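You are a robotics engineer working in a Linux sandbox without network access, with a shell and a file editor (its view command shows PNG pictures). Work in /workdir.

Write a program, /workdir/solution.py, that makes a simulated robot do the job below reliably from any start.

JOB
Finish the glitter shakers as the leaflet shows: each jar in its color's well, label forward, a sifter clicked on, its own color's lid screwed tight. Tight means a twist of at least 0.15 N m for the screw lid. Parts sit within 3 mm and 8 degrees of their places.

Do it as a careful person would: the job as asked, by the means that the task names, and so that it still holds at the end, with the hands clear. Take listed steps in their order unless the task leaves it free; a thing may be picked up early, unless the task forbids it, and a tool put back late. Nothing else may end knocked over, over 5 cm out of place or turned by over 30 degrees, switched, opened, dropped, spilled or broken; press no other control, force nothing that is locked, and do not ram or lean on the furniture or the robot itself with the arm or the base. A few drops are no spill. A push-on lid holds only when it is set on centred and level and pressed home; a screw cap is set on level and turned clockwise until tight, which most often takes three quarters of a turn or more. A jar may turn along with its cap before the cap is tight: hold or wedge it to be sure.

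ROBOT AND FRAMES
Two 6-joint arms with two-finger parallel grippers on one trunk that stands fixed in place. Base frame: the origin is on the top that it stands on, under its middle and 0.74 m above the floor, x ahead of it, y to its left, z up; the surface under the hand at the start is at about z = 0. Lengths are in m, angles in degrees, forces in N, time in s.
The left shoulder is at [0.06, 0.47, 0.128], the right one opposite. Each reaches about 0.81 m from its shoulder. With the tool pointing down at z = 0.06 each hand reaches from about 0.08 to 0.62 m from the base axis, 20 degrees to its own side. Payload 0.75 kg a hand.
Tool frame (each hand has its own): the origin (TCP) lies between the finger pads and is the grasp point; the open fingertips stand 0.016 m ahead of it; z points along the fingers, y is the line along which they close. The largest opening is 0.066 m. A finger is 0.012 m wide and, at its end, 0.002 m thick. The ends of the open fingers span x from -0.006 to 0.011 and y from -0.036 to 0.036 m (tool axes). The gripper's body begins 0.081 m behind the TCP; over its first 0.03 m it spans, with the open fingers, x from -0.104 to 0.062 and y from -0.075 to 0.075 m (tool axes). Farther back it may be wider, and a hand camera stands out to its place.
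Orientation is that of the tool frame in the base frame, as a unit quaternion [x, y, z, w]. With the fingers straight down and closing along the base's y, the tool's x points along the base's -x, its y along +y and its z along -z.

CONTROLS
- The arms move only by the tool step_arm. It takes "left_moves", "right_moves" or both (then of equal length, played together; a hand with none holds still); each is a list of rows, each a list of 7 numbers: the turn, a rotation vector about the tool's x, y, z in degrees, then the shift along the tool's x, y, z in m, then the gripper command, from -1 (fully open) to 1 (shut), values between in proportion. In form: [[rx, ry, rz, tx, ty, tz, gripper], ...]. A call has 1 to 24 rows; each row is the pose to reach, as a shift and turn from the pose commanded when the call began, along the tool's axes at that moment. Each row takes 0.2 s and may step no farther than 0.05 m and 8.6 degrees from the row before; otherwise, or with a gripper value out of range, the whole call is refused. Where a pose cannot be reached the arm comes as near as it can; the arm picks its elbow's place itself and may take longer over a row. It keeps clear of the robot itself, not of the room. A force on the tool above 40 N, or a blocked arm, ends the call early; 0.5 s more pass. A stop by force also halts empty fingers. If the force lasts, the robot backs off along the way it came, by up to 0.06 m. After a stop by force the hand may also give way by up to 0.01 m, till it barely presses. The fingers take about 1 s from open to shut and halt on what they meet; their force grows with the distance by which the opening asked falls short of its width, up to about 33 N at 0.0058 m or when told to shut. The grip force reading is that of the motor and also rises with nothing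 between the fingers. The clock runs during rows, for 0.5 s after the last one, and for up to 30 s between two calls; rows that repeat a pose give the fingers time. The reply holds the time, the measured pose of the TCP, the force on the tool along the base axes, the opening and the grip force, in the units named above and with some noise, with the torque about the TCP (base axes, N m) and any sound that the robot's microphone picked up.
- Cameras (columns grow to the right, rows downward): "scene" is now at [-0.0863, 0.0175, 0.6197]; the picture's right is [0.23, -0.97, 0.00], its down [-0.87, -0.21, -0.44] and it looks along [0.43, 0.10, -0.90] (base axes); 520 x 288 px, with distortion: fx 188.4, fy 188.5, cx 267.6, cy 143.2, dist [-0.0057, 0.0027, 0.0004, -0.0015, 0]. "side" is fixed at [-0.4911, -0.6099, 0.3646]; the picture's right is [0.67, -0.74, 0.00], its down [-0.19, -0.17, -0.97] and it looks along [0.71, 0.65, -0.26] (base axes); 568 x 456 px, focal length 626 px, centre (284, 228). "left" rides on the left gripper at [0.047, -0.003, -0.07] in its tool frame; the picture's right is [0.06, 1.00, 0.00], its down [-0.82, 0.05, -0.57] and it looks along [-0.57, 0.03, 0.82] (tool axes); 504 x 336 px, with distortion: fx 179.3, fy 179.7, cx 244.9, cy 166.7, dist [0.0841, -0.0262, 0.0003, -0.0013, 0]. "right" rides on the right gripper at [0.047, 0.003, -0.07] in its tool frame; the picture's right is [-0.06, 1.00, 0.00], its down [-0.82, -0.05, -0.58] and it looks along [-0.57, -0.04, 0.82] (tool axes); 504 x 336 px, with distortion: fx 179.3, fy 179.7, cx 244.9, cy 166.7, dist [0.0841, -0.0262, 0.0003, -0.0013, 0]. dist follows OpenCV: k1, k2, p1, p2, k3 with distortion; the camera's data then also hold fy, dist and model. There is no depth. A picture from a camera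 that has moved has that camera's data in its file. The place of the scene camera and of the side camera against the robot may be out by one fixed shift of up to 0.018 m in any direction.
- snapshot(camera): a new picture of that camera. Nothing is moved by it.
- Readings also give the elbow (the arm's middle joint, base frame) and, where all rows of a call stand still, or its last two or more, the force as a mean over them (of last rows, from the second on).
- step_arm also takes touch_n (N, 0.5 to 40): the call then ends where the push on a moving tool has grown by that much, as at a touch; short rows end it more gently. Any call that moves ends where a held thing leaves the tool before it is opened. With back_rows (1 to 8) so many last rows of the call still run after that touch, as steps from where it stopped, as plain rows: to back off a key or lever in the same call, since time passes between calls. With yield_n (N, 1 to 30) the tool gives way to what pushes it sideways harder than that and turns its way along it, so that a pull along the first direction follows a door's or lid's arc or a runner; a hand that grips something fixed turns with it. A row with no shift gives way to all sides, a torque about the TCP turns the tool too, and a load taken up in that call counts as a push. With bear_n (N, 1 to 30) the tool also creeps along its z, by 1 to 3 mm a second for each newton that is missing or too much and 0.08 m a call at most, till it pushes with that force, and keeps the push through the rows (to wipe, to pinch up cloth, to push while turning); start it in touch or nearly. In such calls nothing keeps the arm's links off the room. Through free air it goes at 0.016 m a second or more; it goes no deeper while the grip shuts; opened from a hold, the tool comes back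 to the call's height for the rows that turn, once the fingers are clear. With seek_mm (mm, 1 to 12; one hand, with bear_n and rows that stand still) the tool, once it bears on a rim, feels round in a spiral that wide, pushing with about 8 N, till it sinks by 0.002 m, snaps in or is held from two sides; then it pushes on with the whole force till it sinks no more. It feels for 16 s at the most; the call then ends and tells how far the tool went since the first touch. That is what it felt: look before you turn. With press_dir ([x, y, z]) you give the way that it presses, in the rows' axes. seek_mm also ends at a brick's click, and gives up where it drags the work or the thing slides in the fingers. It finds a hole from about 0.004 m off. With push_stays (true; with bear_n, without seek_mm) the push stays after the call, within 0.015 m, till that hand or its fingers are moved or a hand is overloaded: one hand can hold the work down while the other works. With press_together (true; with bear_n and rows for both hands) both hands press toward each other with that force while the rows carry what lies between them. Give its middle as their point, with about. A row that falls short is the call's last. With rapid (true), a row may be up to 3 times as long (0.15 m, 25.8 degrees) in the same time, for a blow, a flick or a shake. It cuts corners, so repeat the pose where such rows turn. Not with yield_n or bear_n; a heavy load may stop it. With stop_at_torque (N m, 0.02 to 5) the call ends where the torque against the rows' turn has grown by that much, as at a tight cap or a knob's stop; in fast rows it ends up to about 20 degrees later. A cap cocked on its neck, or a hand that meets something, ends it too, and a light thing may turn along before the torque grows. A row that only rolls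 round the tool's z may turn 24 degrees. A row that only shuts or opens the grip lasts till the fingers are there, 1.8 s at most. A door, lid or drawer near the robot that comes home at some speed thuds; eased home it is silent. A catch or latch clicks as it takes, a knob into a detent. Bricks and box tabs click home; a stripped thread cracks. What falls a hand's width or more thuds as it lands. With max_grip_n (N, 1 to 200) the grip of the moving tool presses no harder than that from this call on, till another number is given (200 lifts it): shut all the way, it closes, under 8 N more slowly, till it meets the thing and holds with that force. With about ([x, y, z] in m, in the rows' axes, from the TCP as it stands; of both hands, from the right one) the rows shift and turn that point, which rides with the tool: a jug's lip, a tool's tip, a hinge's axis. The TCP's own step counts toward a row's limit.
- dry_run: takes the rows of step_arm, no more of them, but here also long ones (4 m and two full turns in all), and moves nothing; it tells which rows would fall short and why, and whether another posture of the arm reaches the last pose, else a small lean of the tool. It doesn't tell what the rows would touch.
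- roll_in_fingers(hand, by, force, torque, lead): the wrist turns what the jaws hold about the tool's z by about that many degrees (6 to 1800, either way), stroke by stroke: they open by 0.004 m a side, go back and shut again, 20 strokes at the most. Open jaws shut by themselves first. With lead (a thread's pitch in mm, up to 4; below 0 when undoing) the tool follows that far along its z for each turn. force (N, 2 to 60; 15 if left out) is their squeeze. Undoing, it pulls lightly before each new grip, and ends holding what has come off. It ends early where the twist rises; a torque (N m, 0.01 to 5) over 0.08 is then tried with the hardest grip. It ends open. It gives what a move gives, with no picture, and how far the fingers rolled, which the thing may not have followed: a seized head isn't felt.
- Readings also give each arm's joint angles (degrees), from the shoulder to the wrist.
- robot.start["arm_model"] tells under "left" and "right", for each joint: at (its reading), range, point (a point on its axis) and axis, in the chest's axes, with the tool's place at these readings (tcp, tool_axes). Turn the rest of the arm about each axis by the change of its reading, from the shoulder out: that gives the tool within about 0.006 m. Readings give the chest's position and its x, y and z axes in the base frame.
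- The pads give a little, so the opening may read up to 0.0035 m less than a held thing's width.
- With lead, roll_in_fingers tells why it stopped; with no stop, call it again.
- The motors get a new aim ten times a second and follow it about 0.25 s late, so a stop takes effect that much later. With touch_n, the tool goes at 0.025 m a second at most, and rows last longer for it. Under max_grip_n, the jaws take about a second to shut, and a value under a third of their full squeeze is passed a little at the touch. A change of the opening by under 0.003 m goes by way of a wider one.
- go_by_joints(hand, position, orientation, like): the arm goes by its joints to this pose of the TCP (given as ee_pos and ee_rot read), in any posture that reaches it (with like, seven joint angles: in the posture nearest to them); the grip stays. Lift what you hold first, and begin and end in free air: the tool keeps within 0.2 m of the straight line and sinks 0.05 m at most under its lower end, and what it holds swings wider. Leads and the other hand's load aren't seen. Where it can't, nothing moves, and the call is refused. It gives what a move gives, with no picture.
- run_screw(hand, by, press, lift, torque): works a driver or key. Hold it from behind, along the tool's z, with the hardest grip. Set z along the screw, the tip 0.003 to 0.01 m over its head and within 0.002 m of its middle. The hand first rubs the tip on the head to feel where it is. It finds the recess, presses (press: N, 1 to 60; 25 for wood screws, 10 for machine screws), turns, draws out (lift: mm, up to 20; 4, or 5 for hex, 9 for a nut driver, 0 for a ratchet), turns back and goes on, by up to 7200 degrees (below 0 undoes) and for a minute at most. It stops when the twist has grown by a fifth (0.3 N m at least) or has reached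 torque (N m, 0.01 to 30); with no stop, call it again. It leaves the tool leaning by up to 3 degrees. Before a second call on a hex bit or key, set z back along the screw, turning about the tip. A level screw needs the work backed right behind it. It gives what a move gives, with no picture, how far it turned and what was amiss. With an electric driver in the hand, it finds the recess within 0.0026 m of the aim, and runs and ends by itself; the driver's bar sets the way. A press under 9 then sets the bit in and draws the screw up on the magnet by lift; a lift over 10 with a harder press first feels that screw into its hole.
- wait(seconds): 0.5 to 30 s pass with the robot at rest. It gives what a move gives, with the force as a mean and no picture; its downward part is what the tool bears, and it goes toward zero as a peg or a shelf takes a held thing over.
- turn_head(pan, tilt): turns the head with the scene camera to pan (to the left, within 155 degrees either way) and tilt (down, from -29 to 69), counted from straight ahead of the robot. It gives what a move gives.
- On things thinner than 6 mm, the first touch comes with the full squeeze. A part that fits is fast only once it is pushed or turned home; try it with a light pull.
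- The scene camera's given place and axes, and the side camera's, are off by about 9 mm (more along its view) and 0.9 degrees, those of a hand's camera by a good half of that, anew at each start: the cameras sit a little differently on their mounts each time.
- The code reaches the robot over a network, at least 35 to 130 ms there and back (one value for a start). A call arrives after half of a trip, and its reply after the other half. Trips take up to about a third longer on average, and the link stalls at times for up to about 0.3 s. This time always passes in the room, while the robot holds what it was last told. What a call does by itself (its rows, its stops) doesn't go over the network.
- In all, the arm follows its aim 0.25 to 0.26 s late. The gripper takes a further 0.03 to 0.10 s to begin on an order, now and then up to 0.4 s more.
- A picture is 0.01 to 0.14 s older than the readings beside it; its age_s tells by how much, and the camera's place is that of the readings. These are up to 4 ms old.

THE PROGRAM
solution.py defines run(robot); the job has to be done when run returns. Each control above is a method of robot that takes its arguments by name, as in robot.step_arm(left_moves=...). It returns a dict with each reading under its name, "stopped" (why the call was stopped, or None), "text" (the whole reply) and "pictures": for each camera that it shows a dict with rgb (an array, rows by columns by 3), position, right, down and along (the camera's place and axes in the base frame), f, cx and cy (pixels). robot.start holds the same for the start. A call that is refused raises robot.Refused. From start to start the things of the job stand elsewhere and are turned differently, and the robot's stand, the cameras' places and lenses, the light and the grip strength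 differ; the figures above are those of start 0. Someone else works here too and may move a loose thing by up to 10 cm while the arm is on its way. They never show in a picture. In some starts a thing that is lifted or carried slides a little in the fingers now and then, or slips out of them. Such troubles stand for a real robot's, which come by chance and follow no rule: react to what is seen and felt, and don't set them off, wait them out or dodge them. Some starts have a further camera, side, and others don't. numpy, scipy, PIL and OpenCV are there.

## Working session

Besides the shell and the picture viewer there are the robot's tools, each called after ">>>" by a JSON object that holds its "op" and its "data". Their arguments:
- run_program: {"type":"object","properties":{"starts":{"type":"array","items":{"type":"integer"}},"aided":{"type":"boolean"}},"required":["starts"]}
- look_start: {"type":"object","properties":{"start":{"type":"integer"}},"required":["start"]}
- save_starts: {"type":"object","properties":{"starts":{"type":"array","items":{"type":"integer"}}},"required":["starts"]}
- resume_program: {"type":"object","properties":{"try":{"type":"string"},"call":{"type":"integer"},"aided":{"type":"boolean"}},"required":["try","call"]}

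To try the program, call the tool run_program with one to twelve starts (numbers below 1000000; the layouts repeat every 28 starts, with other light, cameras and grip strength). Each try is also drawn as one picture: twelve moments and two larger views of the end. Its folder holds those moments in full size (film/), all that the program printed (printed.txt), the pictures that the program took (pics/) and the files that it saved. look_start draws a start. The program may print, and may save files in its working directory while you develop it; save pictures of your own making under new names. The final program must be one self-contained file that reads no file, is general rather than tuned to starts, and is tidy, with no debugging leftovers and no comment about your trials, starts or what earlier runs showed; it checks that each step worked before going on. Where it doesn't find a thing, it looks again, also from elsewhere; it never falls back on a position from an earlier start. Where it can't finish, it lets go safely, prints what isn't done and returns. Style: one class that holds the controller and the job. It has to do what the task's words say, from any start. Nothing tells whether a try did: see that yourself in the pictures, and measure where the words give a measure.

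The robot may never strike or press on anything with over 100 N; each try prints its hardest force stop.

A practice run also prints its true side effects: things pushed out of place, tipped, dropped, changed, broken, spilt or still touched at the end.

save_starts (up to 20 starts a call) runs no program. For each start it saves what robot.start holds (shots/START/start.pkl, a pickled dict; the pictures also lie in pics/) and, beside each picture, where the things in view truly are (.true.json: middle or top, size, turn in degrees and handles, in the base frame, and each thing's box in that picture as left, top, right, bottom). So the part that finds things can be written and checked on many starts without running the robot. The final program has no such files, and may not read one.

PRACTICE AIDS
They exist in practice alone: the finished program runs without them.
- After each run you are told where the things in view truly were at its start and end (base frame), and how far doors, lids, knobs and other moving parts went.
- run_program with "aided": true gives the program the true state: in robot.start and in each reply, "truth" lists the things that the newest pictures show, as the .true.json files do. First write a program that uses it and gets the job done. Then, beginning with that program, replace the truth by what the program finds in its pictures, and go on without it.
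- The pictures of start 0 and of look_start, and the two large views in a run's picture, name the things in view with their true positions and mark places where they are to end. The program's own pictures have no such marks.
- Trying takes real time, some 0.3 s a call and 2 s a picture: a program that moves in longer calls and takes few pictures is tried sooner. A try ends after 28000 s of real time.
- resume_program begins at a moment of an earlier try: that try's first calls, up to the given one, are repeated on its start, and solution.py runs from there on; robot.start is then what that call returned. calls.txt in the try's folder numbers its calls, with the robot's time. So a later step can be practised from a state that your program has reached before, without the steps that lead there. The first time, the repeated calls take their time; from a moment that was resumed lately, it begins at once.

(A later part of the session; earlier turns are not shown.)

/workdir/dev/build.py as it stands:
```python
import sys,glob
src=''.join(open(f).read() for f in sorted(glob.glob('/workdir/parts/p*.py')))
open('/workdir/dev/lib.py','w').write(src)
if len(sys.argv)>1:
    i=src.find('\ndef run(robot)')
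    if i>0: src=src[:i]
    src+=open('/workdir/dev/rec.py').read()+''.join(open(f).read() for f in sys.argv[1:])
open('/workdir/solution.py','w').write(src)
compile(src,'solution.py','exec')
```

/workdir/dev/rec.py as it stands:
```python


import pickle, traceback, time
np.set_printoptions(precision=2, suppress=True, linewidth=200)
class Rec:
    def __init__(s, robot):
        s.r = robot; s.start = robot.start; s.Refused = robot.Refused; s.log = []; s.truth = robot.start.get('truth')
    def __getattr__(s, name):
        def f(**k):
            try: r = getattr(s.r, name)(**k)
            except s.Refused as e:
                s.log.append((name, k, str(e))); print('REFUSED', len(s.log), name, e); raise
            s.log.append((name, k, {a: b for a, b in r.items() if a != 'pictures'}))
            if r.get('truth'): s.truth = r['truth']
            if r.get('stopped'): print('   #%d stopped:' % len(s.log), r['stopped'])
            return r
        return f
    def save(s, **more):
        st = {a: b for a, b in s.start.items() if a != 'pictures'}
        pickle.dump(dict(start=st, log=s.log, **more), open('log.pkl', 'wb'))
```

```bash
cd /workdir; for s in 197 200 201 202; do echo "== $s"; grep -E "DROP|truth|TROUBLE|STAND|TAKE jar|locate jar.*False" runs/016_start$s/out.txt | grep -v "slipped\|truth \[\]" | sed 's/TROUBLE/T/; s/gap [0-9]* //; s/  */ /g' | cut -c1-125 | head -34; done
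```

```text
== 197
#143 209s TAKE jargr left for 2 h 54.0 pitch 0 [259.39 335.6 2.49]
#158 227s DROP jargr [232.45 169.6 93.76]
#178 254s truth [('jar', [0.265, 0.144, 0.021], 90)]
#181 266s TAKE jarpu left for 3 h 54.0 pitch 0 [420.72 291.52 0.9 ]
#224 312s TAKE jarpi left for 0 h 54.0 pitch 0 [329.71 159.46 -0.23]
#231 323s locate jargr@1 False None [0. 0. 0.] z 19.0
#257 350s DROP jarpi [360.48 97.93 115.04]
#280 380s truth [('jar', [0.494, 0.349, 0.021], 90), ('jar', [0.265, 0.144, 0.021], 90)]
#413 546s truth [('jar', [0.494, 0.349, 0.021], 90), ('jar', [0.265, 0.144, 0.021], 90)]
#413 546s TAKE jarwh left for 1 h 54.0 pitch 0 [120.56 281.82 -0.18]
#441 610s DROP jarwh [145.36 209.92 109.88]
#463 643s truth [('jar', [0.494, 0.349, 0.021], 90), ('jar', [0.22, 0.223, 0.025], 90), ('jar', [0.265, 0.144, 0.021], 90)]
#463 643s TAKE jarpi@1 left for 0 h 54.0 pitch 48 [128.37 606.64 19.74]
#467 654s locate jarpi@1 False 0.32 [0. 0. 0.] z 19.7
#467 654s T the jar isn't where it was
#485 680s truth [('jar', [0.494, 0.349, 0.021], 90), ('jar', [0.22, 0.223, 0.025], 90), ('jar', [0.265, 0.144, 0.021], 90)]
#611 837s truth [('jar', [0.494, 0.349, 0.021], 90), ('jar', [0.22, 0.223, 0.025], 90), ('jar', [0.265, 0.144, 0.021], 90)]
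#611 837s TAKE jarwh@1 left for 1 h 54.0 pitch 35 [178.64 217.5 23.78]
#630 894s STAND jarwh [180. 225. 0.]
#638 904s T something is in the way of the jar
#656 931s truth [('jar', [0.494, 0.349, 0.021], 90), ('jar', [0.15, 0.211, 0.175], 34), ('jar', [0.265, 0.144, 0.021], 90)]
#656 931s STAND jarwh [ 90. 210. 0.]
#671 955s TAKE jarwh left for 1 h 54.0 pitch 0 [ 89.87 213.42 -1.07]
#717 1010s TAKE jargr@1 left for 2 h 22.0 pitch 75 [228.42 167.73 19.67]
#735 1030s STAND jargr@1 [268.45 239.95 20.2 ]
#750 1044s TAKE jargr@1 left for 2 h 61.0 pitch 55 [268.45 239.95 20.2 ]
#765 1059s STAND jargr [270. 240. 0.]
#787 1090s TAKE jargr left for 2 h 54.0 pitch 0 [275.67 239.96 0.07]
#804 1110s STAND jargr [270. 240. 0.]
#812 1119s T something is in the way of the jar
#830 1144s truth [('jar', [0.494, 0.349, 0.021], 90), ('jar', [0.225, 0.203, 0.135], 1)]
#860 1183s T the green jar didn't go into its well
#865 1192s truth [('jar', [0.494, 0.349, 0.021], 90), ('jar', [0.225, 0.105, 0.136], 1)]
#865 1192s STAND jargr [285. 345. 0.]
== 200
#140 203s TAKE jargr left for 2 h 54.0 pitch 0 [454.6 372.02 4.17]
#163 233s DROP jargr [355.02 124.58 106.15]
#184 263s truth [('jar', [0.271, 0.212, 0.025], 101)]
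#184 263s TAKE jarpu left for 3 h 54.0 pitch 0 [236.86 333.06 0.95]
#229 317s TAKE jarpi left for 0 h 54.0 pitch 0 [402.22 500.04 -1.06]
#259 356s DROP jarpi [249.85 10.55 87.98]
#281 388s truth [('jar', [0.253, 0.01, 0.082], 0), ('jar', [0.271, 0.212, 0.025], 101)]
#281 388s TAKE jarpi left for 0 h 54.0 pitch 0 [256.15 10.47 38.17]
#330 442s TAKE jarwh left for 1 h 54.0 pitch 0 [440.86 267.59 2.42]
#349 465s DROP jarwh [287.01 89.35 119.54]
#371 497s truth [('jar', [0.34, 0.102, 0.068], 57), ('jar', [0.271, 0.212, 0.025], 101)]
#505 664s truth [('jar', [0.34, 0.102, 0.068], 57), ('jar', [0.271, 0.212, 0.025], 101)]
#505 664s TAKE jargr@1 left for 2 h 54.0 pitch 35 [307.63 240.29 19.1 ]
#510 705s locate jargr@1 False 0.44 [0. 0. 0.] z 19.1
#510 705s T the jar isn't where it was
#529 733s truth [('jar', [0.34, 0.102, 0.068], 57), ('jar', [0.271, 0.212, 0.025], 101)]
#533 743s locate jarwh False 0.14 [0. 0. 0.] z 0.6
#533 743s T the jar isn't where it was
#552 771s truth [('jar', [0.34, 0.102, 0.068], 57), ('jar', [0.271, 0.212, 0.025], 101)]
#685 938s truth [('jar', [0.34, 0.102, 0.068], 57), ('jar', [0.271, 0.212, 0.025], 101)]
#817 1125s truth [('jar', [0.34, 0.102, 0.068], 57), ('jar', [0.271, 0.212, 0.025], 101)]
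#822 1165s locate jarwh False 0.30 [0. 0. 0.] z 0.0
#822 1165s T the jar isn't where it was
#839 1188s truth [('jar', [0.34, 0.102, 0.068], 57), ('jar', [0.271, 0.212, 0.025], 101)]
#839 1188s T no hand could get at the jar
#862 1222s truth [('jar', [0.34, 0.102, 0.068], 57), ('jar', [0.271, 0.212, 0.025], 101)]
#862 1222s TAKE jargr@1 left for 2 h 54.0 pitch 35 [301.17 245.21 19.83]
#876 1239s STAND jargr [225. 255. 0.]
#892 1261s TAKE jargr left for 2 h 54.0 pitch 0 [229.34 241.63 0.7 ]
#923 1299s T the caddy isn't where it was
#938 1325s truth [('jar', [0.34, 0.102, 0.068], 57), ('jar', [0.223, 0.062, 0.171], 0)]
#946 1334s T the caddy isn't where it was
#963 1362s truth [('jar', [0.34, 0.102, 0.068], 57), ('jar', [0.226, 0.062, 0.173], 0)]
#971 1372s T the caddy isn't where it was
== 201
#145 188s TAKE jarwh left for 1 h 54.0 pitch 0 [188.49 84.06 -0.51]
#164 236s DROP jarwh [260.18 113.59 74.6 ]
#186 266s truth [('jar', [0.263, 0.057, 0.059], 90)]
#186 266s TAKE jarpi left for 0 h 54.0 pitch 0 [329.84 356.42 4.22]
#203 291s DROP jarpi [280.95 231.87 121.28]
#227 326s truth [('jar', [0.44, 0.22, 0.028], 90), ('jar', [0.263, 0.057, 0.059], 90)]
#227 326s TAKE jarpu left for 3 h 54.0 pitch 0 [372.09 133.03 -0.78]
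#311 415s TAKE jarpi@1 left for 0 h 54.0 pitch 35 [455.78 262.38 21.52]
#316 423s locate jarpi@1 False 0.36 [0. 0. 0.] z 21.5
#316 423s T the jar isn't where it was
#334 452s truth [('jar', [0.44, 0.22, 0.028], 90), ('jar', [0.264, 0.057, 0.059], 90)]
#465 617s truth [('jar', [0.44, 0.22, 0.028], 90), ('jar', [0.264, 0.057, 0.059], 90)]
#484 675s T test drag
#502 701s truth [('jar', [0.44, 0.22, 0.028], 90), ('jar', [0.254, 0.025, 0.059], 90)]
#502 701s TAKE jarwh@1 right for 1 h 22.0 pitch 55 [263.81 68.78 57.89]
#527 743s STAND jarwh [ 75. -195. 0.]
#548 774s TAKE jargr left for 2 h 54.0 pitch 0 [ 95.39 126.89 -0.75]
#570 807s DROP jargr [191.25 35.89 87.9 ]
#590 836s truth [('jar', [0.44, 0.22, 0.028], 90), ('jar', [0.199, 0.096, 0.021], 90)]
#590 836s TAKE jarwh right for 1 h 54.0 pitch 0 [ 72.13 -192.22 -0.23]
#617 878s STAND jarwh [105. -15. 0.]
#630 892s TAKE jargr@1 left for 2 h 22.0 pitch 55 [195.27 54.27 18.89]
#663 938s STAND jargr [165. 75. 0.]
#684 967s TAKE jargr left for 2 h 54.0 pitch 0 [163.57 74.79 -0.77]
#738 1027s TAKE jarwh left for 1 h 54.0 pitch 0 [105. -15. 0.]
#909 1239s truth [('jar', [0.44, 0.22, 0.028], 90)]
#1038 1426s truth [('jar', [0.44, 0.22, 0.028], 90)]
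#1172 1613s truth [('jar', [0.44, 0.22, 0.028], 90)]
#1194 1672s DROP sif [188.57 -65.1 35.82]
#1215 1702s truth [('jar', [0.44, 0.22, 0.028], 90), ('ter', [0.182, -0.045, 0.011], 23)]
#1283 1784s T the sifter didn't click onto the purple jar
#1297 1807s truth [('jar', [0.44, 0.22, 0.028], 90)]
#1297 1807s STAND sif [105. -90. 0.]
#1370 1894s DROP sif [349.55 -49.76 77.43]
== 202
#133 168s TAKE jarpi left for 0 h 54.0 pitch 0 [119.19 -61.27 -0.53]
#161 223s DROP jarpi [191.55 -40.39 115.55]
#185 265s truth [('jar', [0.112, 0.017, 0.021], 90)]
#185 265s TAKE jarwh left for 1 h 54.0 pitch 0 [228.13 242.62 0.45]
#206 303s DROP jarwh [310.54 19.01 130.6 ]
#226 331s truth [('jar', [0.112, 0.017, 0.021], 90), ('jar', [0.424, 0.164, 0.03], 100)]
#357 492s truth [('jar', [0.112, 0.017, 0.021], 90), ('jar', [0.424, 0.164, 0.03], 100)]
#377 547s T test drag
#394 571s truth [('jar', [0.136, 0.022, 0.021], 90), ('jar', [0.424, 0.164, 0.03], 100)]
#394 571s TAKE jarwh@1 left for 1 h 54.0 pitch 55 [158.8 -16.61 20.92]
#416 611s STAND jarwh [165. 0. 0.]
#416 611s T the left hand finds no clear way
#438 639s truth [('jar', [0.105, 0.041, 0.021], 90), ('jar', [0.424, 0.164, 0.03], 100)]
#438 639s TAKE jarpi@1 left for 0 h 54.0 pitch 75 [111.85 -3.7 18.03]
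#452 661s STAND jarpi@1 [163.85 -41.24 20.2 ]
#465 673s TAKE jarpi@1 left for 0 h 54.0 pitch 42 [163.85 -41.24 20.2 ]
#488 696s STAND jarpi [165. 0. 0.]
#501 714s TAKE jarwh@1 right for 1 h 54.0 pitch 42 [ 279.06 -122.28 58.2 ]
#509 733s locate jarwh@1 False 0.41 [0. 0. 0.] z 58.2
#509 733s T the jar isn't where it was
#528 760s truth [('jar', [0.424, 0.164, 0.03], 100)]
#661 924s truth [('jar', [0.424, 0.164, 0.03], 100)]
#661 924s TAKE jargr left for 2 h 54.0 pitch 0 [414.62 280.64 5.36]
#707 1016s truth [('jar', [0.424, 0.164, 0.03], 100), ('jar', [0.38, 0.306, 0.032], 90)]
#707 1016s TAKE jarwh@1 left for 1 h 54.0 pitch 48 [420.4 117.97 24.82]
#736 1052s STAND jarwh [225. 195. 0.]
#749 1072s TAKE jarpu left for 3 h 54.0 pitch 0 [136.24 171.01 -0.72]
#771 1097s STAND jarpu [105. 60. 0.]
#783 1108s TAKE jarpu right for 3 h 54.0 pitch 0 [105. 60. 0.]
#845 1202s TAKE jarpi left for 0 h 54.0 pitch 0 [171.71 2.29 0.05]
#894 1253s TAKE jarwh left for 1 h 54.0 pitch 0 [238.3 191.33 -0.69]
#1098 1490s truth [('jar', [0.38, 0.306, 0.032], 90)]
#1103 1526s locate jargr False 0.16 [0. 0. 0.] z 0.0
#1103 1526s T the jar isn't where it was
```

```bash
cd /workdir && python3 dev/build.py && wc solution.py && wc -l parts/*.py
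```

```text
  2026  13315 107552 solution.py
   103 parts/p0_head.py
   244 parts/p1_geom.py
   263 parts/p2_vision.py
   123 parts/p3_find.py
   399 parts/p4_core.py
   200 parts/p5_survey.py
   203 parts/p6_plan.py
   132 parts/p7_look.py
   227 parts/p8_steps.py
   132 parts/p9_job.py
  2026 total
```

```bash
cd /workdir && cat parts/p0_head.py parts/p1_geom.py parts/p2_vision.py
```

```text
"""Finish the glitter shakers: jars into their wells, sifters clicked on, lids screwed tight.

The arms' readings and the cameras' mounts are a few millimetres and degrees off, so every
picture also calibrates the robot: the outlines of known things are fitted to it, and one least
squares problem ties all these sightings, the places of the things and the robot's errors together.
Moves are planned against a model of the table and driven with the joints' friction allowed for.
"""
from collections import Counter
from itertools import product
from types import SimpleNamespace as Record

import cv2
import numpy as np
from scipy.optimize import linear_sum_assignment
from scipy.spatial.transform import Rotation

DEG = np.pi / 180
UP = np.array([0.0, 0.0, 1.0])
HANDS = ("left", "right")
SIDE = {"left": 1, "right": -1}

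# The arms. Joints: swing, shoulder, elbow, forearm roll, wrist pitch, wrist roll. The robot keeps
# each hand out of a cylinder (radius, height) round that arm's base.
SHOULDER = {hand: np.array([0.06, 0.47 * SIDE[hand], 0.128]) for hand in HANDS}
LINKS = np.array([[0, 0, 0], [0.0595, 0, 0.3], [0, 0, 0.3], [0, 0, 0], [0, 0, 0], [0, 0, 0.2]])
JOINT_AXES = (2, 1, 1, 2, 1, 2)
JOINT_LOW = np.array([-170, -100, 23, -170, 10, -167]) * DEG
JOINT_HIGH = np.array([170, 67, 172, 170, 122, 167]) * DEG
BASE_GUARD = (0.112, 0.088)
OPEN = 0.066
TIP = 0.016

# How far off each arm may be: joint zeros, sag of shoulder and elbow, base, camera place and turn.
ARM_DOUBT = np.r_[np.array([0.6, 0.6, 0.6, 2, 0.8, 3, 0.3, 0.3]) * DEG, [0.003] * 3, [0.005] * 3, [0.6 * DEG] * 3]
SCENE_DOUBT = np.r_[[0.01] * 3, [1 * DEG] * 3]
ERRORS_OF = {"left": slice(0, 17), "right": slice(17, 34), "scene": slice(34, 40)}

# The things. Each has its origin in the middle of its foot; labels face along its -y. The wells
# follow the caddy's x in the leaflet's order of colours.
COLOURS = ("pink", "white", "green", "purple")
KINDS = ("jar", "sifter", "lid")
UPRIGHT, ON_SIDE, UPSIDE_DOWN = 0, 1, 2
CADDY = np.array([0.15, 0.042, 0.038])
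WELL_HALF = 0.0219
WELL_PITCH = 0.072
WELL_FLOOR = 0.01
WELL_DEPTH = CADDY[2] - WELL_FLOOR
JAR_HALF = 0.0202
JAR_SHOULDER = 0.070
NECK_RADIUS = 0.019
HEIGHT = {"jar": 0.087, "sifter": 0.0098, "lid": 0.021}
RADIUS = {"jar": 0.0149, "sifter": 0.0179, "lid": 0.0215}
SEAT_HEIGHT = {"jar": 0.0, "sifter": 0.079, "lid": 0.071}
SHEET = np.array([[0.21, -0.094, 0.003], [0.21, 0.05, 0.265]])
TRAYS = ((0.1, 0.145), (0.1, 0.1))
TRAY_FLOOR = 0.004
TRAY_RIM = 0.01

# The twist at which a lid is left, well over the 0.15 N m asked for, the least turn that its
# thread takes, and how far it sinks for each radian.
TIGHT = 0.25
LEAST_TURN = 200 * DEG
LEAD = 0.003 / (2 * np.pi)

# How they look: tints against the table's, a label's tint against its jar's, the heights of its three
# lines of print and of the gaps round them, and the least merit with which an outline has to fit
# when the part stands or lies.
TINT = {"pink": [0.47, 0.17], "white": [0.1, 0.02], "green": [-0.35, -0.13], "purple": [0.3, 0.45]}
LABEL_TINT = {"pink": [-0.3, -0.22], "white": [0.045, -0.078], "green": [0.4, 0.0], "purple": [-0.08, -0.4]}
PRINT_HEIGHTS = np.array([32.5, 37.5, 42.5, 47, 51, 54.5, 58.5]) / 1000
LEAST_MERIT = {"jar": (0.35, 0.4), "sifter": (0.54, 0.44), "lid": (0.54, 0.5)}

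# How each kind of part is held: its width, what the fingers read on it, the point of the tool that lies
# on its axis, that point's height over its foot (and a higher one, to clear a rim), how far past the
# axis leaning fingers reach, and how far over its grip the hand takes a look. A lying jar may also be
# taken near its foot, or by its upper side alone.
WIDTH = {"jar": 2 * JAR_HALF, "sifter": 2 * RADIUS["sifter"], "lid": 2 * RADIUS["lid"]}
GRIPPED = {"jar": 0.0403, "sifter": 0.0345, "lid": 0.0411}
GRIP_POINT = {"jar": [0.002, 0, 0.004], "sifter": [0.004, 0, TIP], "lid": [0.001, 0, TIP]}
GRIP_HEIGHTS = {"jar": [0.054, 0.061], "sifter": [0.0025, 0.007], "lid": [0.005, 0.011]}
GRIP_DEPTH = {"jar": 0.0, "sifter": 0.005, "lid": 0.005}
HOVER = {"jar": 0.06, "sifter": 0.035, "lid": 0.04}
LYING_JAR_GRIPS = [(0.054, -0.021), (0.061, -0.021), (0.022, -0.021)]

# How far the fingers may lean from a part's axis when it stands, lies or is upside down: first the leans
# that let it be turned upright by a quarter, then those that only move it. The shift from a part's seat
# at which the hand's camera sees that seat past the part.
PITCHES = (((0, 10, 18, 26, 34, 42, -12, -22, -32, -42),),
           ((35, 42, 48, 55, -35, -42), (90, 75, 105, 120, -90, -75, -105, -120)),
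           ((132, 138, -132, -138), (180, 165, 150, -165, -150)))
PEEK = {"jar": [-0.03, 0, -0.1], "sifter": [-0.03, 0, -0.05], "lid": [-0.03, 0, -0.05]}

# Where a part is tried, in the tool's axes from where it seems to belong, until it goes in or over.
PROBES = np.array([[0, 0, 0], [2, 0, 0], [-2, 0, 0], [1, 1.7, 0], [-1, -1.7, 0], [1, -1.7, 0], [-1, 1.7, 0]]) / 1000

# Views of the table for each hand: degrees inward round its shoulder, radius, degrees of wrist turn.
PARKED = (-70, 0.3, 0)
SWEEP = ((-18, 0.34, 90), (-15, 0.26, 125), (0, 0.38, 125), (3, 0.34, 90), (25, 0.34, 90), (50, 0.34, 90),
         (72, 0.34, 90), (90, 0.2, 125), (76, 0.38, 0), (105, 0.2, -90), (120, 0.26, -90), (80, 0.35, -90),
         (55, 0.36, -90), (50, 0.43, 0), (30, 0.48, -45), (30, 0.36, -90), (22, 0.43, 0), (5, 0.36, -90))
TABLE = np.array([[-0.1, -0.64], [0.74, 0.66]])


# ---------------------------------------------------------------------------------------------
# Geometry and kinematics


def turn(axis, angle):
    """Rotation matrices about the x, y or z axis (0, 1, 2), for one angle or an array of them."""
    angle = np.asarray(angle, float)
    i, j = (axis + 1) % 3, (axis + 2) % 3
    out = np.zeros(angle.shape + (3, 3))
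    out[..., axis, axis] = 1
    out[..., i, i] = out[..., j, j] = np.cos(angle)
    out[..., j, i] = np.sin(angle)
    out[..., i, j] = -np.sin(angle)
    return out


def rotation(vector):
    return Rotation.from_rotvec(vector).as_matrix()


def rotation_vector(matrix):
    return Rotation.from_matrix(matrix).as_rotvec()


def transposed(matrix):
    return np.swapaxes(matrix, -1, -2)


def apply(matrix, vector):
    return (matrix @ np.asarray(vector, float)[..., None])[..., 0]


def norm(vector):
    return np.linalg.norm(vector, axis=-1)


def wrap(angle, period=2 * np.pi):
    return (angle + period / 2) % period - period / 2


def heading(angle):
    return np.stack([np.cos(angle), np.sin(angle), np.zeros_like(angle)], -1)


def bearing(vector):
    return np.arctan2(vector[..., 1], vector[..., 0])


def downward(yaw, pitch=0.0):
    """Tool axes with the fingers down and the camera looking along yaw; pitch leans them that way."""
    return turn(2, yaw) @ turn(1, np.pi - np.asarray(pitch))


def yaw_of(tool):
    return wrap(bearing(tool[..., 1]) - np.pi / 2)


def forward(joints):
    """Place and axes of the tool, and a point and the axis of each joint, from the shoulder."""
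    axes, place = np.eye(3), np.zeros(joints.shape[:-1] + (3,))
    points, lines = [], []
    for k, axis in enumerate(JOINT_AXES):
        axes = axes @ turn(axis, joints[..., k])
        points.append(place)
        lines.append(axes[..., axis])
        place = place + axes @ LINKS[k]
    return place, axes, np.stack(points, -2), np.stack(lines, -2)


def inverse(place, axes):
    """Joint angles, elbow up, for a tool pose given from the shoulder."""
    wrist = place - apply(axes, LINKS[5])
    upper, fore = norm(LINKS[1]), norm(LINKS[2])
    crank = np.arctan2(LINKS[1, 0], LINKS[1, 2])
    bend = np.arccos(np.clip((norm(wrist) ** 2 - upper**2 - fore**2) / (2 * upper * fore), -1, 1))
    lean = np.arctan2(norm(wrist[..., :2]), wrist[..., 2])
    shoulder = lean - crank - np.arctan2(fore * np.sin(bend), upper + fore * np.cos(bend))
    rest = transposed(turn(2, bearing(wrist)) @ turn(1, shoulder + bend + crank)) @ axes
    return np.stack([bearing(wrist), shoulder, bend + crank, bearing(rest[..., 2]),
                     np.arccos(np.clip(rest[..., 2, 2], -1, 1)), np.arctan2(rest[..., 2, 1], -rest[..., 2, 0])], -1)


def levers(joints):
    """How far the arm's weight hangs out from the shoulder and from the elbow, each up to about 1."""
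    elbow = np.sin(joints[..., 1] + joints[..., 2])
    return np.stack([0.6 * np.sin(joints[..., 1] + 0.2) + 0.45 * elbow, elbow], -1)


def joint_errors(joints, errors):
    out = np.zeros_like(joints) + errors[:6]
    out[..., 1:3] += levers(joints) * errors[6:8]
    return out


def swing(start, goal, centre, step):
    """Poses from one to another, swinging round the shoulder, so the wrist never rolls past its end."""
    ends = []
    for place, axes in (start, goal):
        out, yaw = place - centre, yaw_of(axes)
        ends.append(np.r_[bearing(out), norm(out[:2]), out[2], wrap(yaw - bearing(out)),
                          rotation_vector(downward(yaw).T @ axes)])
    change = ends[1] - ends[0]
    length = norm([change[0] * max(ends[0][1], ends[1][1]), change[1], change[2]])
    angle = norm([change[0] + change[3], *change[4:]])
    count = int(np.ceil(max(length / step, angle / min(7 * DEG, step * 5), 1)))
    way = ends[0] + change * np.arange(1, count + 1)[:, None] / count
    places = centre + heading(way[:, 0]) * way[:, 1:2] + UP * way[:, 2:3]
    return places, downward(way[:, 0] + way[:, 3]) @ rotation(way[:, 4:])


def station(hand, inward, radius, wrist, height):
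    """A pose over the table, fingers down, given in degrees round that hand's shoulder."""
    toward = -SIDE[hand] * inward * DEG
    return SHOULDER[hand] * [1, 1, 0] + heading(toward) * radius + UP * height, downward(toward - SIDE[hand] * wrist * DEG)


def upright(yaw, tip=UPRIGHT):
    """A thing's axes: tipped by quarter turns toward its x, then turned by its yaw."""
    return turn(2, yaw) @ turn(1, tip * np.pi / 2)


def hold_for(kind, tool, height, depth=0.0):
    """A part's place and axes in the frame of a tool with these axes that grips it at that height and depth."""
    return GRIP_POINT[kind] - np.array([depth * tool[0, 2], 0, height]) @ tool, tool.T


def tool_for(hold, place, axes):
    """The pose of the tool when the part that it so holds has that place and those axes."""
    tool = axes @ transposed(hold[1])
    return place - apply(tool, hold[0]), tool


def solid(centre, axes, half, rounding=0.0):
    """A box whose upright edges are rounded; with no width of its own it is a cylinder."""
    return np.r_[centre, np.ravel(axes), half, rounding]


def cylinder(foot, radius, height):
    return solid(foot + UP * height / 2, np.eye(3), [0, 0, height / 2], radius)


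def rod(start, end, radius):
    along = (end - start) / norm(end - start)
    axes = turn(2, bearing(along)) @ turn(1, np.arccos(along[2]))
    return solid((start + end) / 2, axes, [0, 0, norm(end - start) / 2], radius)


def distance_to(solids, points):
    """Distance from each point to the nearest of the solids, below zero inside one."""
    nearest = np.full(points.shape[:-1], np.inf)
    for body in solids:
        out = np.abs((points - body[:3]) @ body[3:12].reshape(3, 3)) - body[12:15]
        x, y, z = out[..., 0], out[..., 1], out[..., 2]
        side = np.hypot(np.maximum(x, 0), np.maximum(y, 0)) + np.minimum(np.maximum(x, y), 0) - body[15]
        apart = np.hypot(np.maximum(side, 0), np.maximum(z, 0)) + np.minimum(np.maximum(side, z), 0)
        nearest = np.minimum(nearest, apart)
    return nearest


def near(solids, points, reach):
    """Those of the solids that may come within reach of any of the points."""
    low, high = points.reshape(-1, 3).min(0), points.reshape(-1, 3).max(0)
    return [body for body in solids if norm(np.clip(body[:3], low, high) - body[:3]) < norm(body[12:15]) + body[15] + reach]


def hand_balls(gap):
    """Balls (x, y, z, radius) in the tool frame that cover the fingers, the gripper and its cameras."""
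    balls = []
    for side in (-1, 1):
        for rise in (0.0015, 0.008, 0.016, 0.027, 0.042, 0.06, 0.08):
            taper = min(rise, 0.06)
            radius = 0.0012 + 0.27 * taper
            front, back = 0.0102 + 0.17 * taper - radius, -0.0025 - 0.35 * taper + radius
            for x in np.linspace(back, front, 3 if rise < 0.02 else 2):
                balls.append([x, side * (gap / 2 + radius), TIP - rise, radius])
        balls += [[x, side * y, -0.1, 0.02] for x in (-0.018, 0.018) for y in (0.02, 0.057)]
        balls += [[-0.085, side * 0.01, -0.102, 0.022], [-0.085, side * 0.01, -0.125, 0.024]]
    balls += [[0.05, 0, -0.078, 0.014], [-0.05, 0, -0.125, 0.02], [0, 0, -0.14, 0.04], [0, 0, -0.2, 0.042]]
    return np.array(balls)


def part_balls(kind):
    """Balls that cover a carried part, in its own frame."""
    if kind == "jar":
        return np.array([[x, y, z, 0.007] for x in (-0.0142, 0.0142) for y in (-0.0142, 0.0142)
                         for z in (0.007, 0.025, 0.045, 0.063)] + [[0, 0, 0.072, 0.017]])
    rim = heading(np.arange(8) * np.pi / 4) * (RADIUS[kind] - 0.005)
    return np.array([[x, y, z, 0.005] for x, y, _ in rim for z in (0.005, HEIGHT[kind] - 0.005)])


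def axes_of(thing):
    return upright(thing.yaw, thing.tip)


def middle_of(thing):
    return thing.place + axes_of(thing)[:, 2] * HEIGHT[thing.kind] / 2


def resting(kind, tip, spot, yaw, colour=None):
    """A part that rests with its middle over that spot."""
    part = Record(kind=kind, tip=tip, yaw=yaw, colour=colour, place=np.zeros(3), seat=None)
    rise = WIDTH[kind] / 2 if tip == ON_SIDE else HEIGHT[kind] / 2
    part.place = spot + UP * rise - middle_of(part)
    return part


def part_solids(kind, place, axes, margin=0.0):
    middle, half = place + axes[:, 2] * HEIGHT[kind] / 2, [0, 0, HEIGHT[kind] / 2]
    if kind != "jar":
        return [solid(middle, axes, half, RADIUS[kind] + margin)]
    body = [JAR_HALF - 0.003, JAR_HALF - 0.003, JAR_SHOULDER / 2]
    return [solid(place + axes[:, 2] * body[2], axes, body, 0.003 + margin), solid(middle, axes, half, NECK_RADIUS + margin)]


def solids_of(thing):
    axes = axes_of(thing)
    if thing.kind == "caddy":
        return [solid(thing.place + UP * CADDY[2] / 2, axes, CADDY * [1, 1, 0.5])]
    if thing.kind == "tray":
        x, y = np.array(thing.half) - 0.002
        rims = [([side * x, 0], [0.002, y]) for side in (-1, 1)] + [([0, side * y], [x, 0.002]) for side in (-1, 1)]
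        return [solid(thing.place + axes @ [*at, TRAY_RIM / 2], axes, [*half, TRAY_RIM / 2]) for at, half in rims]
    if thing.kind == "leaflet":
        (half, front, _), rise = SHEET[0], SHEET[1] - SHEET[0]
        sheet = solid(thing.place + axes @ (SHEET.mean(0) * [0, 1, 1]), axes @ turn(0, -np.arctan2(*rise[1:])),
                      [half, 0.003, norm(rise) / 2])
        return [sheet, solid(thing.place, axes, [half, -front, 0.003]),
                solid(thing.place + axes @ [0, 0.05, 0.1], axes, [half, 0.045, 0.1])]
    return part_solids(thing.kind, thing.place, axes)


def footprint(thing):
    return solid(thing.place, axes_of(thing), [*thing.half, 0.05])


def robot_solids():
    """The camera post and the arms' bases."""
    out = [cylinder(np.zeros(3), 0.048, 0.06), rod(np.array([0, 0, 0.05]), np.array([-0.14, 0, 0.6]), 0.025)]
    for shoulder in SHOULDER.values():
        foot = shoulder * [1, 1, 0]
        out += [cylinder(foot, 0.105, 0.01), cylinder(foot, 0.072, 0.08), cylinder(foot, 0.05, 0.17)]
    return out


# ---------------------------------------------------------------------------------------------
# Pictures and outlines. An outline is an array of points, each with the direction of its edge.


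REVERSED = np.array([1, 1, 1, -1, -1, -1])


def make_view(name, picture):
    """A picture with its camera's data and a map of the directions of its edges."""
    rgb = np.asarray(picture["rgb"], np.float32)
    axes = Rotation.from_matrix(np.array([picture["right"], picture["down"], picture["along"]]).T).as_matrix()
    place = np.array(picture["position"], float)
    view = Record(name=name, smooth=cv2.GaussianBlur(rgb, (0, 0), 0.6), place=place, axes=axes,
                  focal=np.array([picture["f"], picture.get("fy", picture["f"])]),
                  centre=np.array([picture["cx"], picture["cy"]]) - 0.25,
                  dist=np.array(picture.get("dist", np.zeros(5)), float), clear=np.ones(rgb.shape[:2], bool))
    view.grain = edge_directions(view.smooth)
    colours = view.smooth[::4, ::4].reshape(-1, 3)
    view.cast = np.median(tint(colours[colours.min(1) > np.percentile(colours.min(1), 70)]), 0)
    return view


def edge_directions(image, faint=0.12):
    """Per pixel, the doubled angle of the colour gradient as a vector: about 1 long on a clear edge."""
    level = np.log(image + 20)
    across, down = cv2.Sobel(level, cv2.CV_32F, 1, 0), cv2.Sobel(level, cv2.CV_32F, 0, 1)
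    xx, xy, yy = (across * across).sum(2), (across * down).sum(2), (down * down).sum(2)
    return np.dstack([xx - yy, 2 * xy]) / (xx + yy + faint)[..., None]


def doubled(normals):
    x, y = normals[..., 0], normals[..., 1]
    return np.stack([x * x - y * y, 2 * x * y], -1)


def project(view, points):
    """Pixels of points in the base frame; those behind the camera or far aside land off the picture."""
    local = (points - view.place) @ view.axes
    depth = np.maximum(local[..., 2], 1e-4)
    x, y = local[..., 0] / depth, local[..., 1] / depth
    k1, k2, p1, p2, k3 = view.dist
    r2 = np.minimum(x * x + y * y, 3.0)
    gain = 1 + r2 * (k1 + r2 * (k2 + r2 * k3))
    bent = np.stack([x * gain + 2 * p1 * x * y + p2 * (r2 + 2 * x * x),
                     y * gain + 2 * p2 * x * y + p1 * (r2 + 2 * y * y)], -1)
    return np.where(local[..., 2:] > 0.005, np.clip(bent * view.focal + view.centre, -3000, 3000), -3000)


def sample(image, pixels):
    """The image's values at pixels (any array of column, row), between pixel centres as well."""
    flat = pixels.reshape(-1, 2).astype(np.float32)
    padded = np.zeros((len(flat) // 1024 * 1024 + 1024, 2), np.float32)
    padded[:len(flat)] = flat
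    out = cv2.remap(image, padded.reshape(-1, 1024, 2), None, cv2.INTER_LINEAR, borderMode=cv2.BORDER_REPLICATE)
    channels = 1 if image.ndim == 2 else image.shape[2]
    return out.reshape(-1, channels)[:len(flat)].reshape(pixels.shape[:-1] + image.shape[2:])


def in_picture(view, pixels):
    rows, columns = view.clear.shape
    u, v = np.round(pixels[..., 0]).astype(int), np.round(pixels[..., 1]).astype(int)
    inside = (u > 2) & (u < columns - 3) & (v > 2) & (v < rows - 3)
    return inside & view.clear[np.clip(v, 0, rows - 1), np.clip(u, 0, columns - 1)]


def hidden(eye, points, solids):
    """Which points have one of the solids between them and the eye."""
    out = np.zeros(points.shape[:-1], bool)
    for body in near(solids, np.vstack([points.reshape(-1, 3), eye]), 0):
        axes = body[3:12].reshape(3, 3)
        start, ray = (points - body[:3]) @ axes, (eye - points) @ axes + 1e-9
        half = body[12:15] + [body[15], body[15], 0]
        low, high = (-half - start) / ray, (half - start) / ray
        enter = np.maximum(np.minimum(low, high).max(-1), 0)
        leave = np.minimum(np.maximum(low, high).min(-1), 1)
        through = leave > enter + 1e-3
        if not body[12]:
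            closest = -(start[..., :2] * ray[..., :2]).sum(-1) / (ray[..., :2] ** 2).sum(-1)
            through &= norm(start[..., :2] + np.clip(closest, enter, leave)[..., None] * ray[..., :2]) < body[15]
        out |= through
    return out


def line(start, end, step, margin=0.08):
    start, end = np.array(start, float), np.array(end, float)
    share = np.linspace(margin, 1 - margin, max(3, int(norm(end - start) / step)))[:, None]
    return np.c_[start + (end - start) * share, np.tile((end - start) / norm(end - start), (len(share), 1))]


def loop(corners, step):
    return np.vstack([line(a, b, step) for a, b in zip(corners, np.roll(corners, -1, 0))])


def rectangle(half_x, half_y, z, step, x=0.0):
    return loop([[x - half_x, -half_y, z], [x + half_x, -half_y, z], [x + half_x, half_y, z], [x - half_x, half_y, z]],
                step)


def ring(radius, z, count=36):
    angles = np.arange(count) * 2 * np.pi / count
    return np.c_[heading(angles) * radius + UP * z, heading(angles + np.pi / 2)]


def well_offset(index):
    return np.array([WELL_PITCH * (index - 1.5), 0, 0])


def jar_body(eye):
    """The silhouette of a jar's body, a box with rounded edges, seen from eye (in the jar's frame)."""
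    fillet, half = 0.003, np.array([JAR_HALF, JAR_HALF, JAR_SHOULDER / 2])
    middle, edges = UP * half[2], []
    for along, first, second in (np.roll(np.eye(3), k, 0) for k in range(3)):
        for a, b in ((first, second), (first, -second), (-first, second), (-first, -second)):
            if ((eye - middle) @ a > half @ first) != ((eye - middle) @ b > half @ second):
                edge = line(middle + (a + b - along) * (half - fillet), middle + (a + b + along) * (half - fillet), 0.005)
                normal = np.cross(along, eye - edge[:, :3])
                sign = np.sign(normal @ (a + b))[:, None]
                edges.append(np.c_[edge[:, :3] + fillet * sign * normal / norm(normal)[:, None], edge[:, 3:] * sign])
    body = np.vstack(edges)
    return body[~hidden(eye, body[:, :3], [cylinder(UP * JAR_SHOULDER, NECK_RADIUS + 0.001, 0.017)])]


def drum(eye, radius, height):
    """The silhouette of a cylinder: an arc of each end, and the two sides that join them."""
    ends = [ring(radius, 0) * REVERSED, ring(radius, height)]
    edges = [end[(end[:, :2] @ eye[:2] > radius**2) != beyond] for end, beyond in zip(ends, (eye[2] < 0, eye[2] > height))]
    for side in (-1, 1) if norm(eye[:2]) > radius else ():
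        foot = radius * heading(bearing(eye) + side * np.arccos(radius / norm(eye[:2])))
        edges.append(line(*[foot, foot + UP * height][::-side], 0.003))
    return np.vstack(edges)


def silhouette(kind, eye):
    """A part's silhouette in its own frame, seen from eye in that frame; of a jar, with its mouth."""
    if kind != "jar":
        return drum(eye, RADIUS[kind], HEIGHT[kind])
    mouth = ring(RADIUS["jar"], HEIGHT["jar"])
    return np.vstack([mouth[(mouth[:, :2] @ eye[:2] > 0) | (eye[2] > HEIGHT["jar"])], jar_body(eye)])


def outline(thing, eye):
    """The edges by which a thing is known, in its own frame, seen from eye in that frame."""
    if thing.kind == "caddy":
        wells = [rectangle(WELL_HALF, WELL_HALF, CADDY[2], 0.006, well_offset(k)[0]) * REVERSED
                 for k in range(4)]
        return np.vstack([rectangle(*CADDY, 0.007)] + wells)
    if thing.kind == "tray":
        edges = rectangle(*thing.half, TRAY_RIM - 0.0005, 0.012)
        edges[np.cross(eye - edges[:, :3], edges[:, 3:])[:, 2] > 0, 2] = 0.003
        return edges
    if thing.kind == "leaflet":
        foot, top = SHEET
        return loop([foot * [-1, 1, 1], foot, top, top * [-1, 1, 1]], 0.012)
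    if thing.kind == "jar":
        return silhouette("jar", eye)
    radius, height = RADIUS[thing.kind], HEIGHT[thing.kind]
    if thing.tip == ON_SIDE:
        face = ring(radius, height if eye[2] > 0 else 0)
        crease = (face[:, :2] @ eye[:2] > radius**2) & (abs(eye[2] - height / 2) > 0.02)
        return np.vstack([silhouette(thing.kind, eye), face[crease]])
    return ring(radius, height) if thing.tip == UPRIGHT else ring(radius, 0) * REVERSED


def finger_corners(gap, side, length):
    """A finger's silhouette in the tool frame: up its outer edge, its two tip corners, up its inner edge."""
    outer, inner = np.array([0.0091, 0, 0.0161]), np.array([-0.0009, -0.0002, 0.0156])
    corners = np.array([outer + length * np.array([0.169, 0.54, -1]), outer,
                        inner, inner + length * np.array([-0.365, 0.102, -1])])
    return (corners + [0, gap / 2, 0]) * [1, side, 1]


def finger_outline(gap):
    corners = [finger_corners(gap, side, 0.02)[::side] for side in (-1, 1)]
    return np.vstack([line(a, b, 0.0018, 0.15) for finger in corners for a, b in zip(finger, finger[1:])])


def mask_fingers(view, tool, gap, margin):
    covered = np.zeros(view.clear.shape, np.uint8)
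    rows, columns = covered.shape
    for side in (-1, 1):
        shape = project(view, finger_corners(gap, side, 0.05) @ tool[1].T + tool[0])
        inner = shape[3] + 3 * (shape[3] - shape[2])
        border = columns / 2 + side * columns
        shape = np.vstack([[border, shape[0, 1]], shape, inner, [border, 2 * rows]])
        cv2.fillPoly(covered, [np.round(shape).astype(np.int32)], 1)
    view.clear = cv2.dilate(covered, np.ones((2 * margin + 1,) * 2, np.uint8)) == 0


def drawn(view, edges, place, axes):
    """Where an outline at that pose lies in the picture: its points, pixels and their normals."""
    points = apply(axes[..., None, :, :], edges[:, :3]) + place[..., None, :]
    pixels = project(view, points)
    along = project(view, points + 1e-4 * apply(axes[..., None, :, :], edges[:, 3:])) - pixels
    return points, pixels, along[..., ::-1] * [-1, 1] / (norm(along)[..., None] + 1e-12)


def agreement(view, edges, places, axes, blur):
    """How well the picture's edges follow an outline at each of many poses, from about 0 to 1."""
    grain = cv2.GaussianBlur(view.grain, (0, 0), blur) if blur else view.grain
    _, pixels, normals = drawn(view, edges, places, axes)
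    return ((sample(grain, pixels) * doubled(normals)).sum(-1) * in_picture(view, pixels)).mean(-1)


def nearest_edges(view, pixels, normals, reach):
    """Along each normal, the offset of the clearest colour step within reach, and its strength."""
    steps = np.arange(-reach - 1, reach + 1.01, 0.5)
    across = pixels[:, None] + steps[:, None] * normals[:, None]
    along = normals[:, None, ::-1] * [-1, 1]
    profile = sum(sample(view.smooth, across + k * along) for k in (-1, 0, 1)) / 3
    slope = norm(profile[:, 2:] - profile[:, :-2])
    before, here, after = slope[:, :-2], slope[:, 1:-1], slope[:, 2:]
    merit = np.where((here >= after) & (here > before), np.sqrt(here) * np.exp(-0.5 * (steps[2:-2] / reach) ** 2), 0)
    best = (np.arange(len(pixels)), merit.argmax(1))
    shift = (before - after)[best] / np.minimum((before - 2 * here + after)[best], -1e-6)
    return steps[2:-2][best[1]] + 0.25 * np.clip(shift, -1, 1), np.where(merit[best] > 0, here[best], 0)


def fit_outline(view, edges, place, axes, doubt, reaches=(3, 2, 1.5, 1.5)):
    """Move an outline onto the picture's edges, by about doubt (shift and turn) at most.

    Gives the pose, the share of the outline that found an edge, and what the picture alone says
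    about the pose as weights and pull: a further change d costs d.weights.d - 2 pull.d.
    """
    stiffness = np.diag(1 / np.r_[doubt, 0.2] ** 2)
    moved = np.zeros(7)
    for reach in reaches:
        _, pixels, normals = drawn(view, edges, place, axes)
        offsets, strength = nearest_edges(view, pixels, normals, reach)
        targets = pixels + offsets[:, None] * normals
        trust = in_picture(view, pixels) * strength**2 / (strength**2 + 5**2)
        for _ in range(3):
            points = edges[:, :3] @ axes.T + place
            pixels = project(view, points)
            misses = ((targets - pixels) * normals).sum(1) - moved[6]
            slopes = ((project(view, points + 1e-5 * np.eye(3)[:, None]) - pixels) * normals).sum(2).T / 1e-5
            slopes = np.c_[slopes, np.cross(points - place, slopes), np.ones(len(points))]
            weighted = slopes.T * trust / (1 + (misses / (0.4 * reach)) ** 2) ** 2 / 0.4**2
            weights, pull = weighted @ slopes, weighted @ misses
            step = np.linalg.solve(weights + stiffness, pull - stiffness @ moved)
            place, axes, moved = place + step[:3], rotation(step[3:6]) @ axes, moved + step
    pull = pull - weights @ step
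    bloom = weights[:6, 6] / (weights[6, 6] + stiffness[6, 6])
    share = np.mean((np.abs(misses) < 0.8) & (trust > 0.35))
    return Record(place=place, axes=axes, share=share, merit=(share + agreement(view, edges, place, axes, 0)) / 2,
                  weights=weights[:6, :6] - np.outer(bloom, weights[6, :6]),
                  pull=pull[:6] - bloom * (pull[6] - stiffness[6, 6] * moved[6]))


def best_place(view, edges, place, axes, reach):
    """The place, up to reach aside on the same level, at which an outline fits best."""
    step = max(norm(place - view.place) / view.focal[0], reach / 14)
    steps = step * np.arange(-np.ceil(reach / step), np.ceil(reach / step) + 1)
    shifts = np.stack(np.meshgrid(steps, steps, [0]), -1).reshape(-1, 3)
    merit = agreement(view, edges, place + shifts, axes, 0.7)
    return place + shifts[np.argmax(merit - 0.06 * (norm(shifts) / steps[-1]) ** 2)]


def tint(colours):
    """Red and blue against green, on a log scale: the same in bright and in dim light."""
    level = np.log(colours + 12)
    return level[..., [0, 2]] - level[..., 1:2]
```

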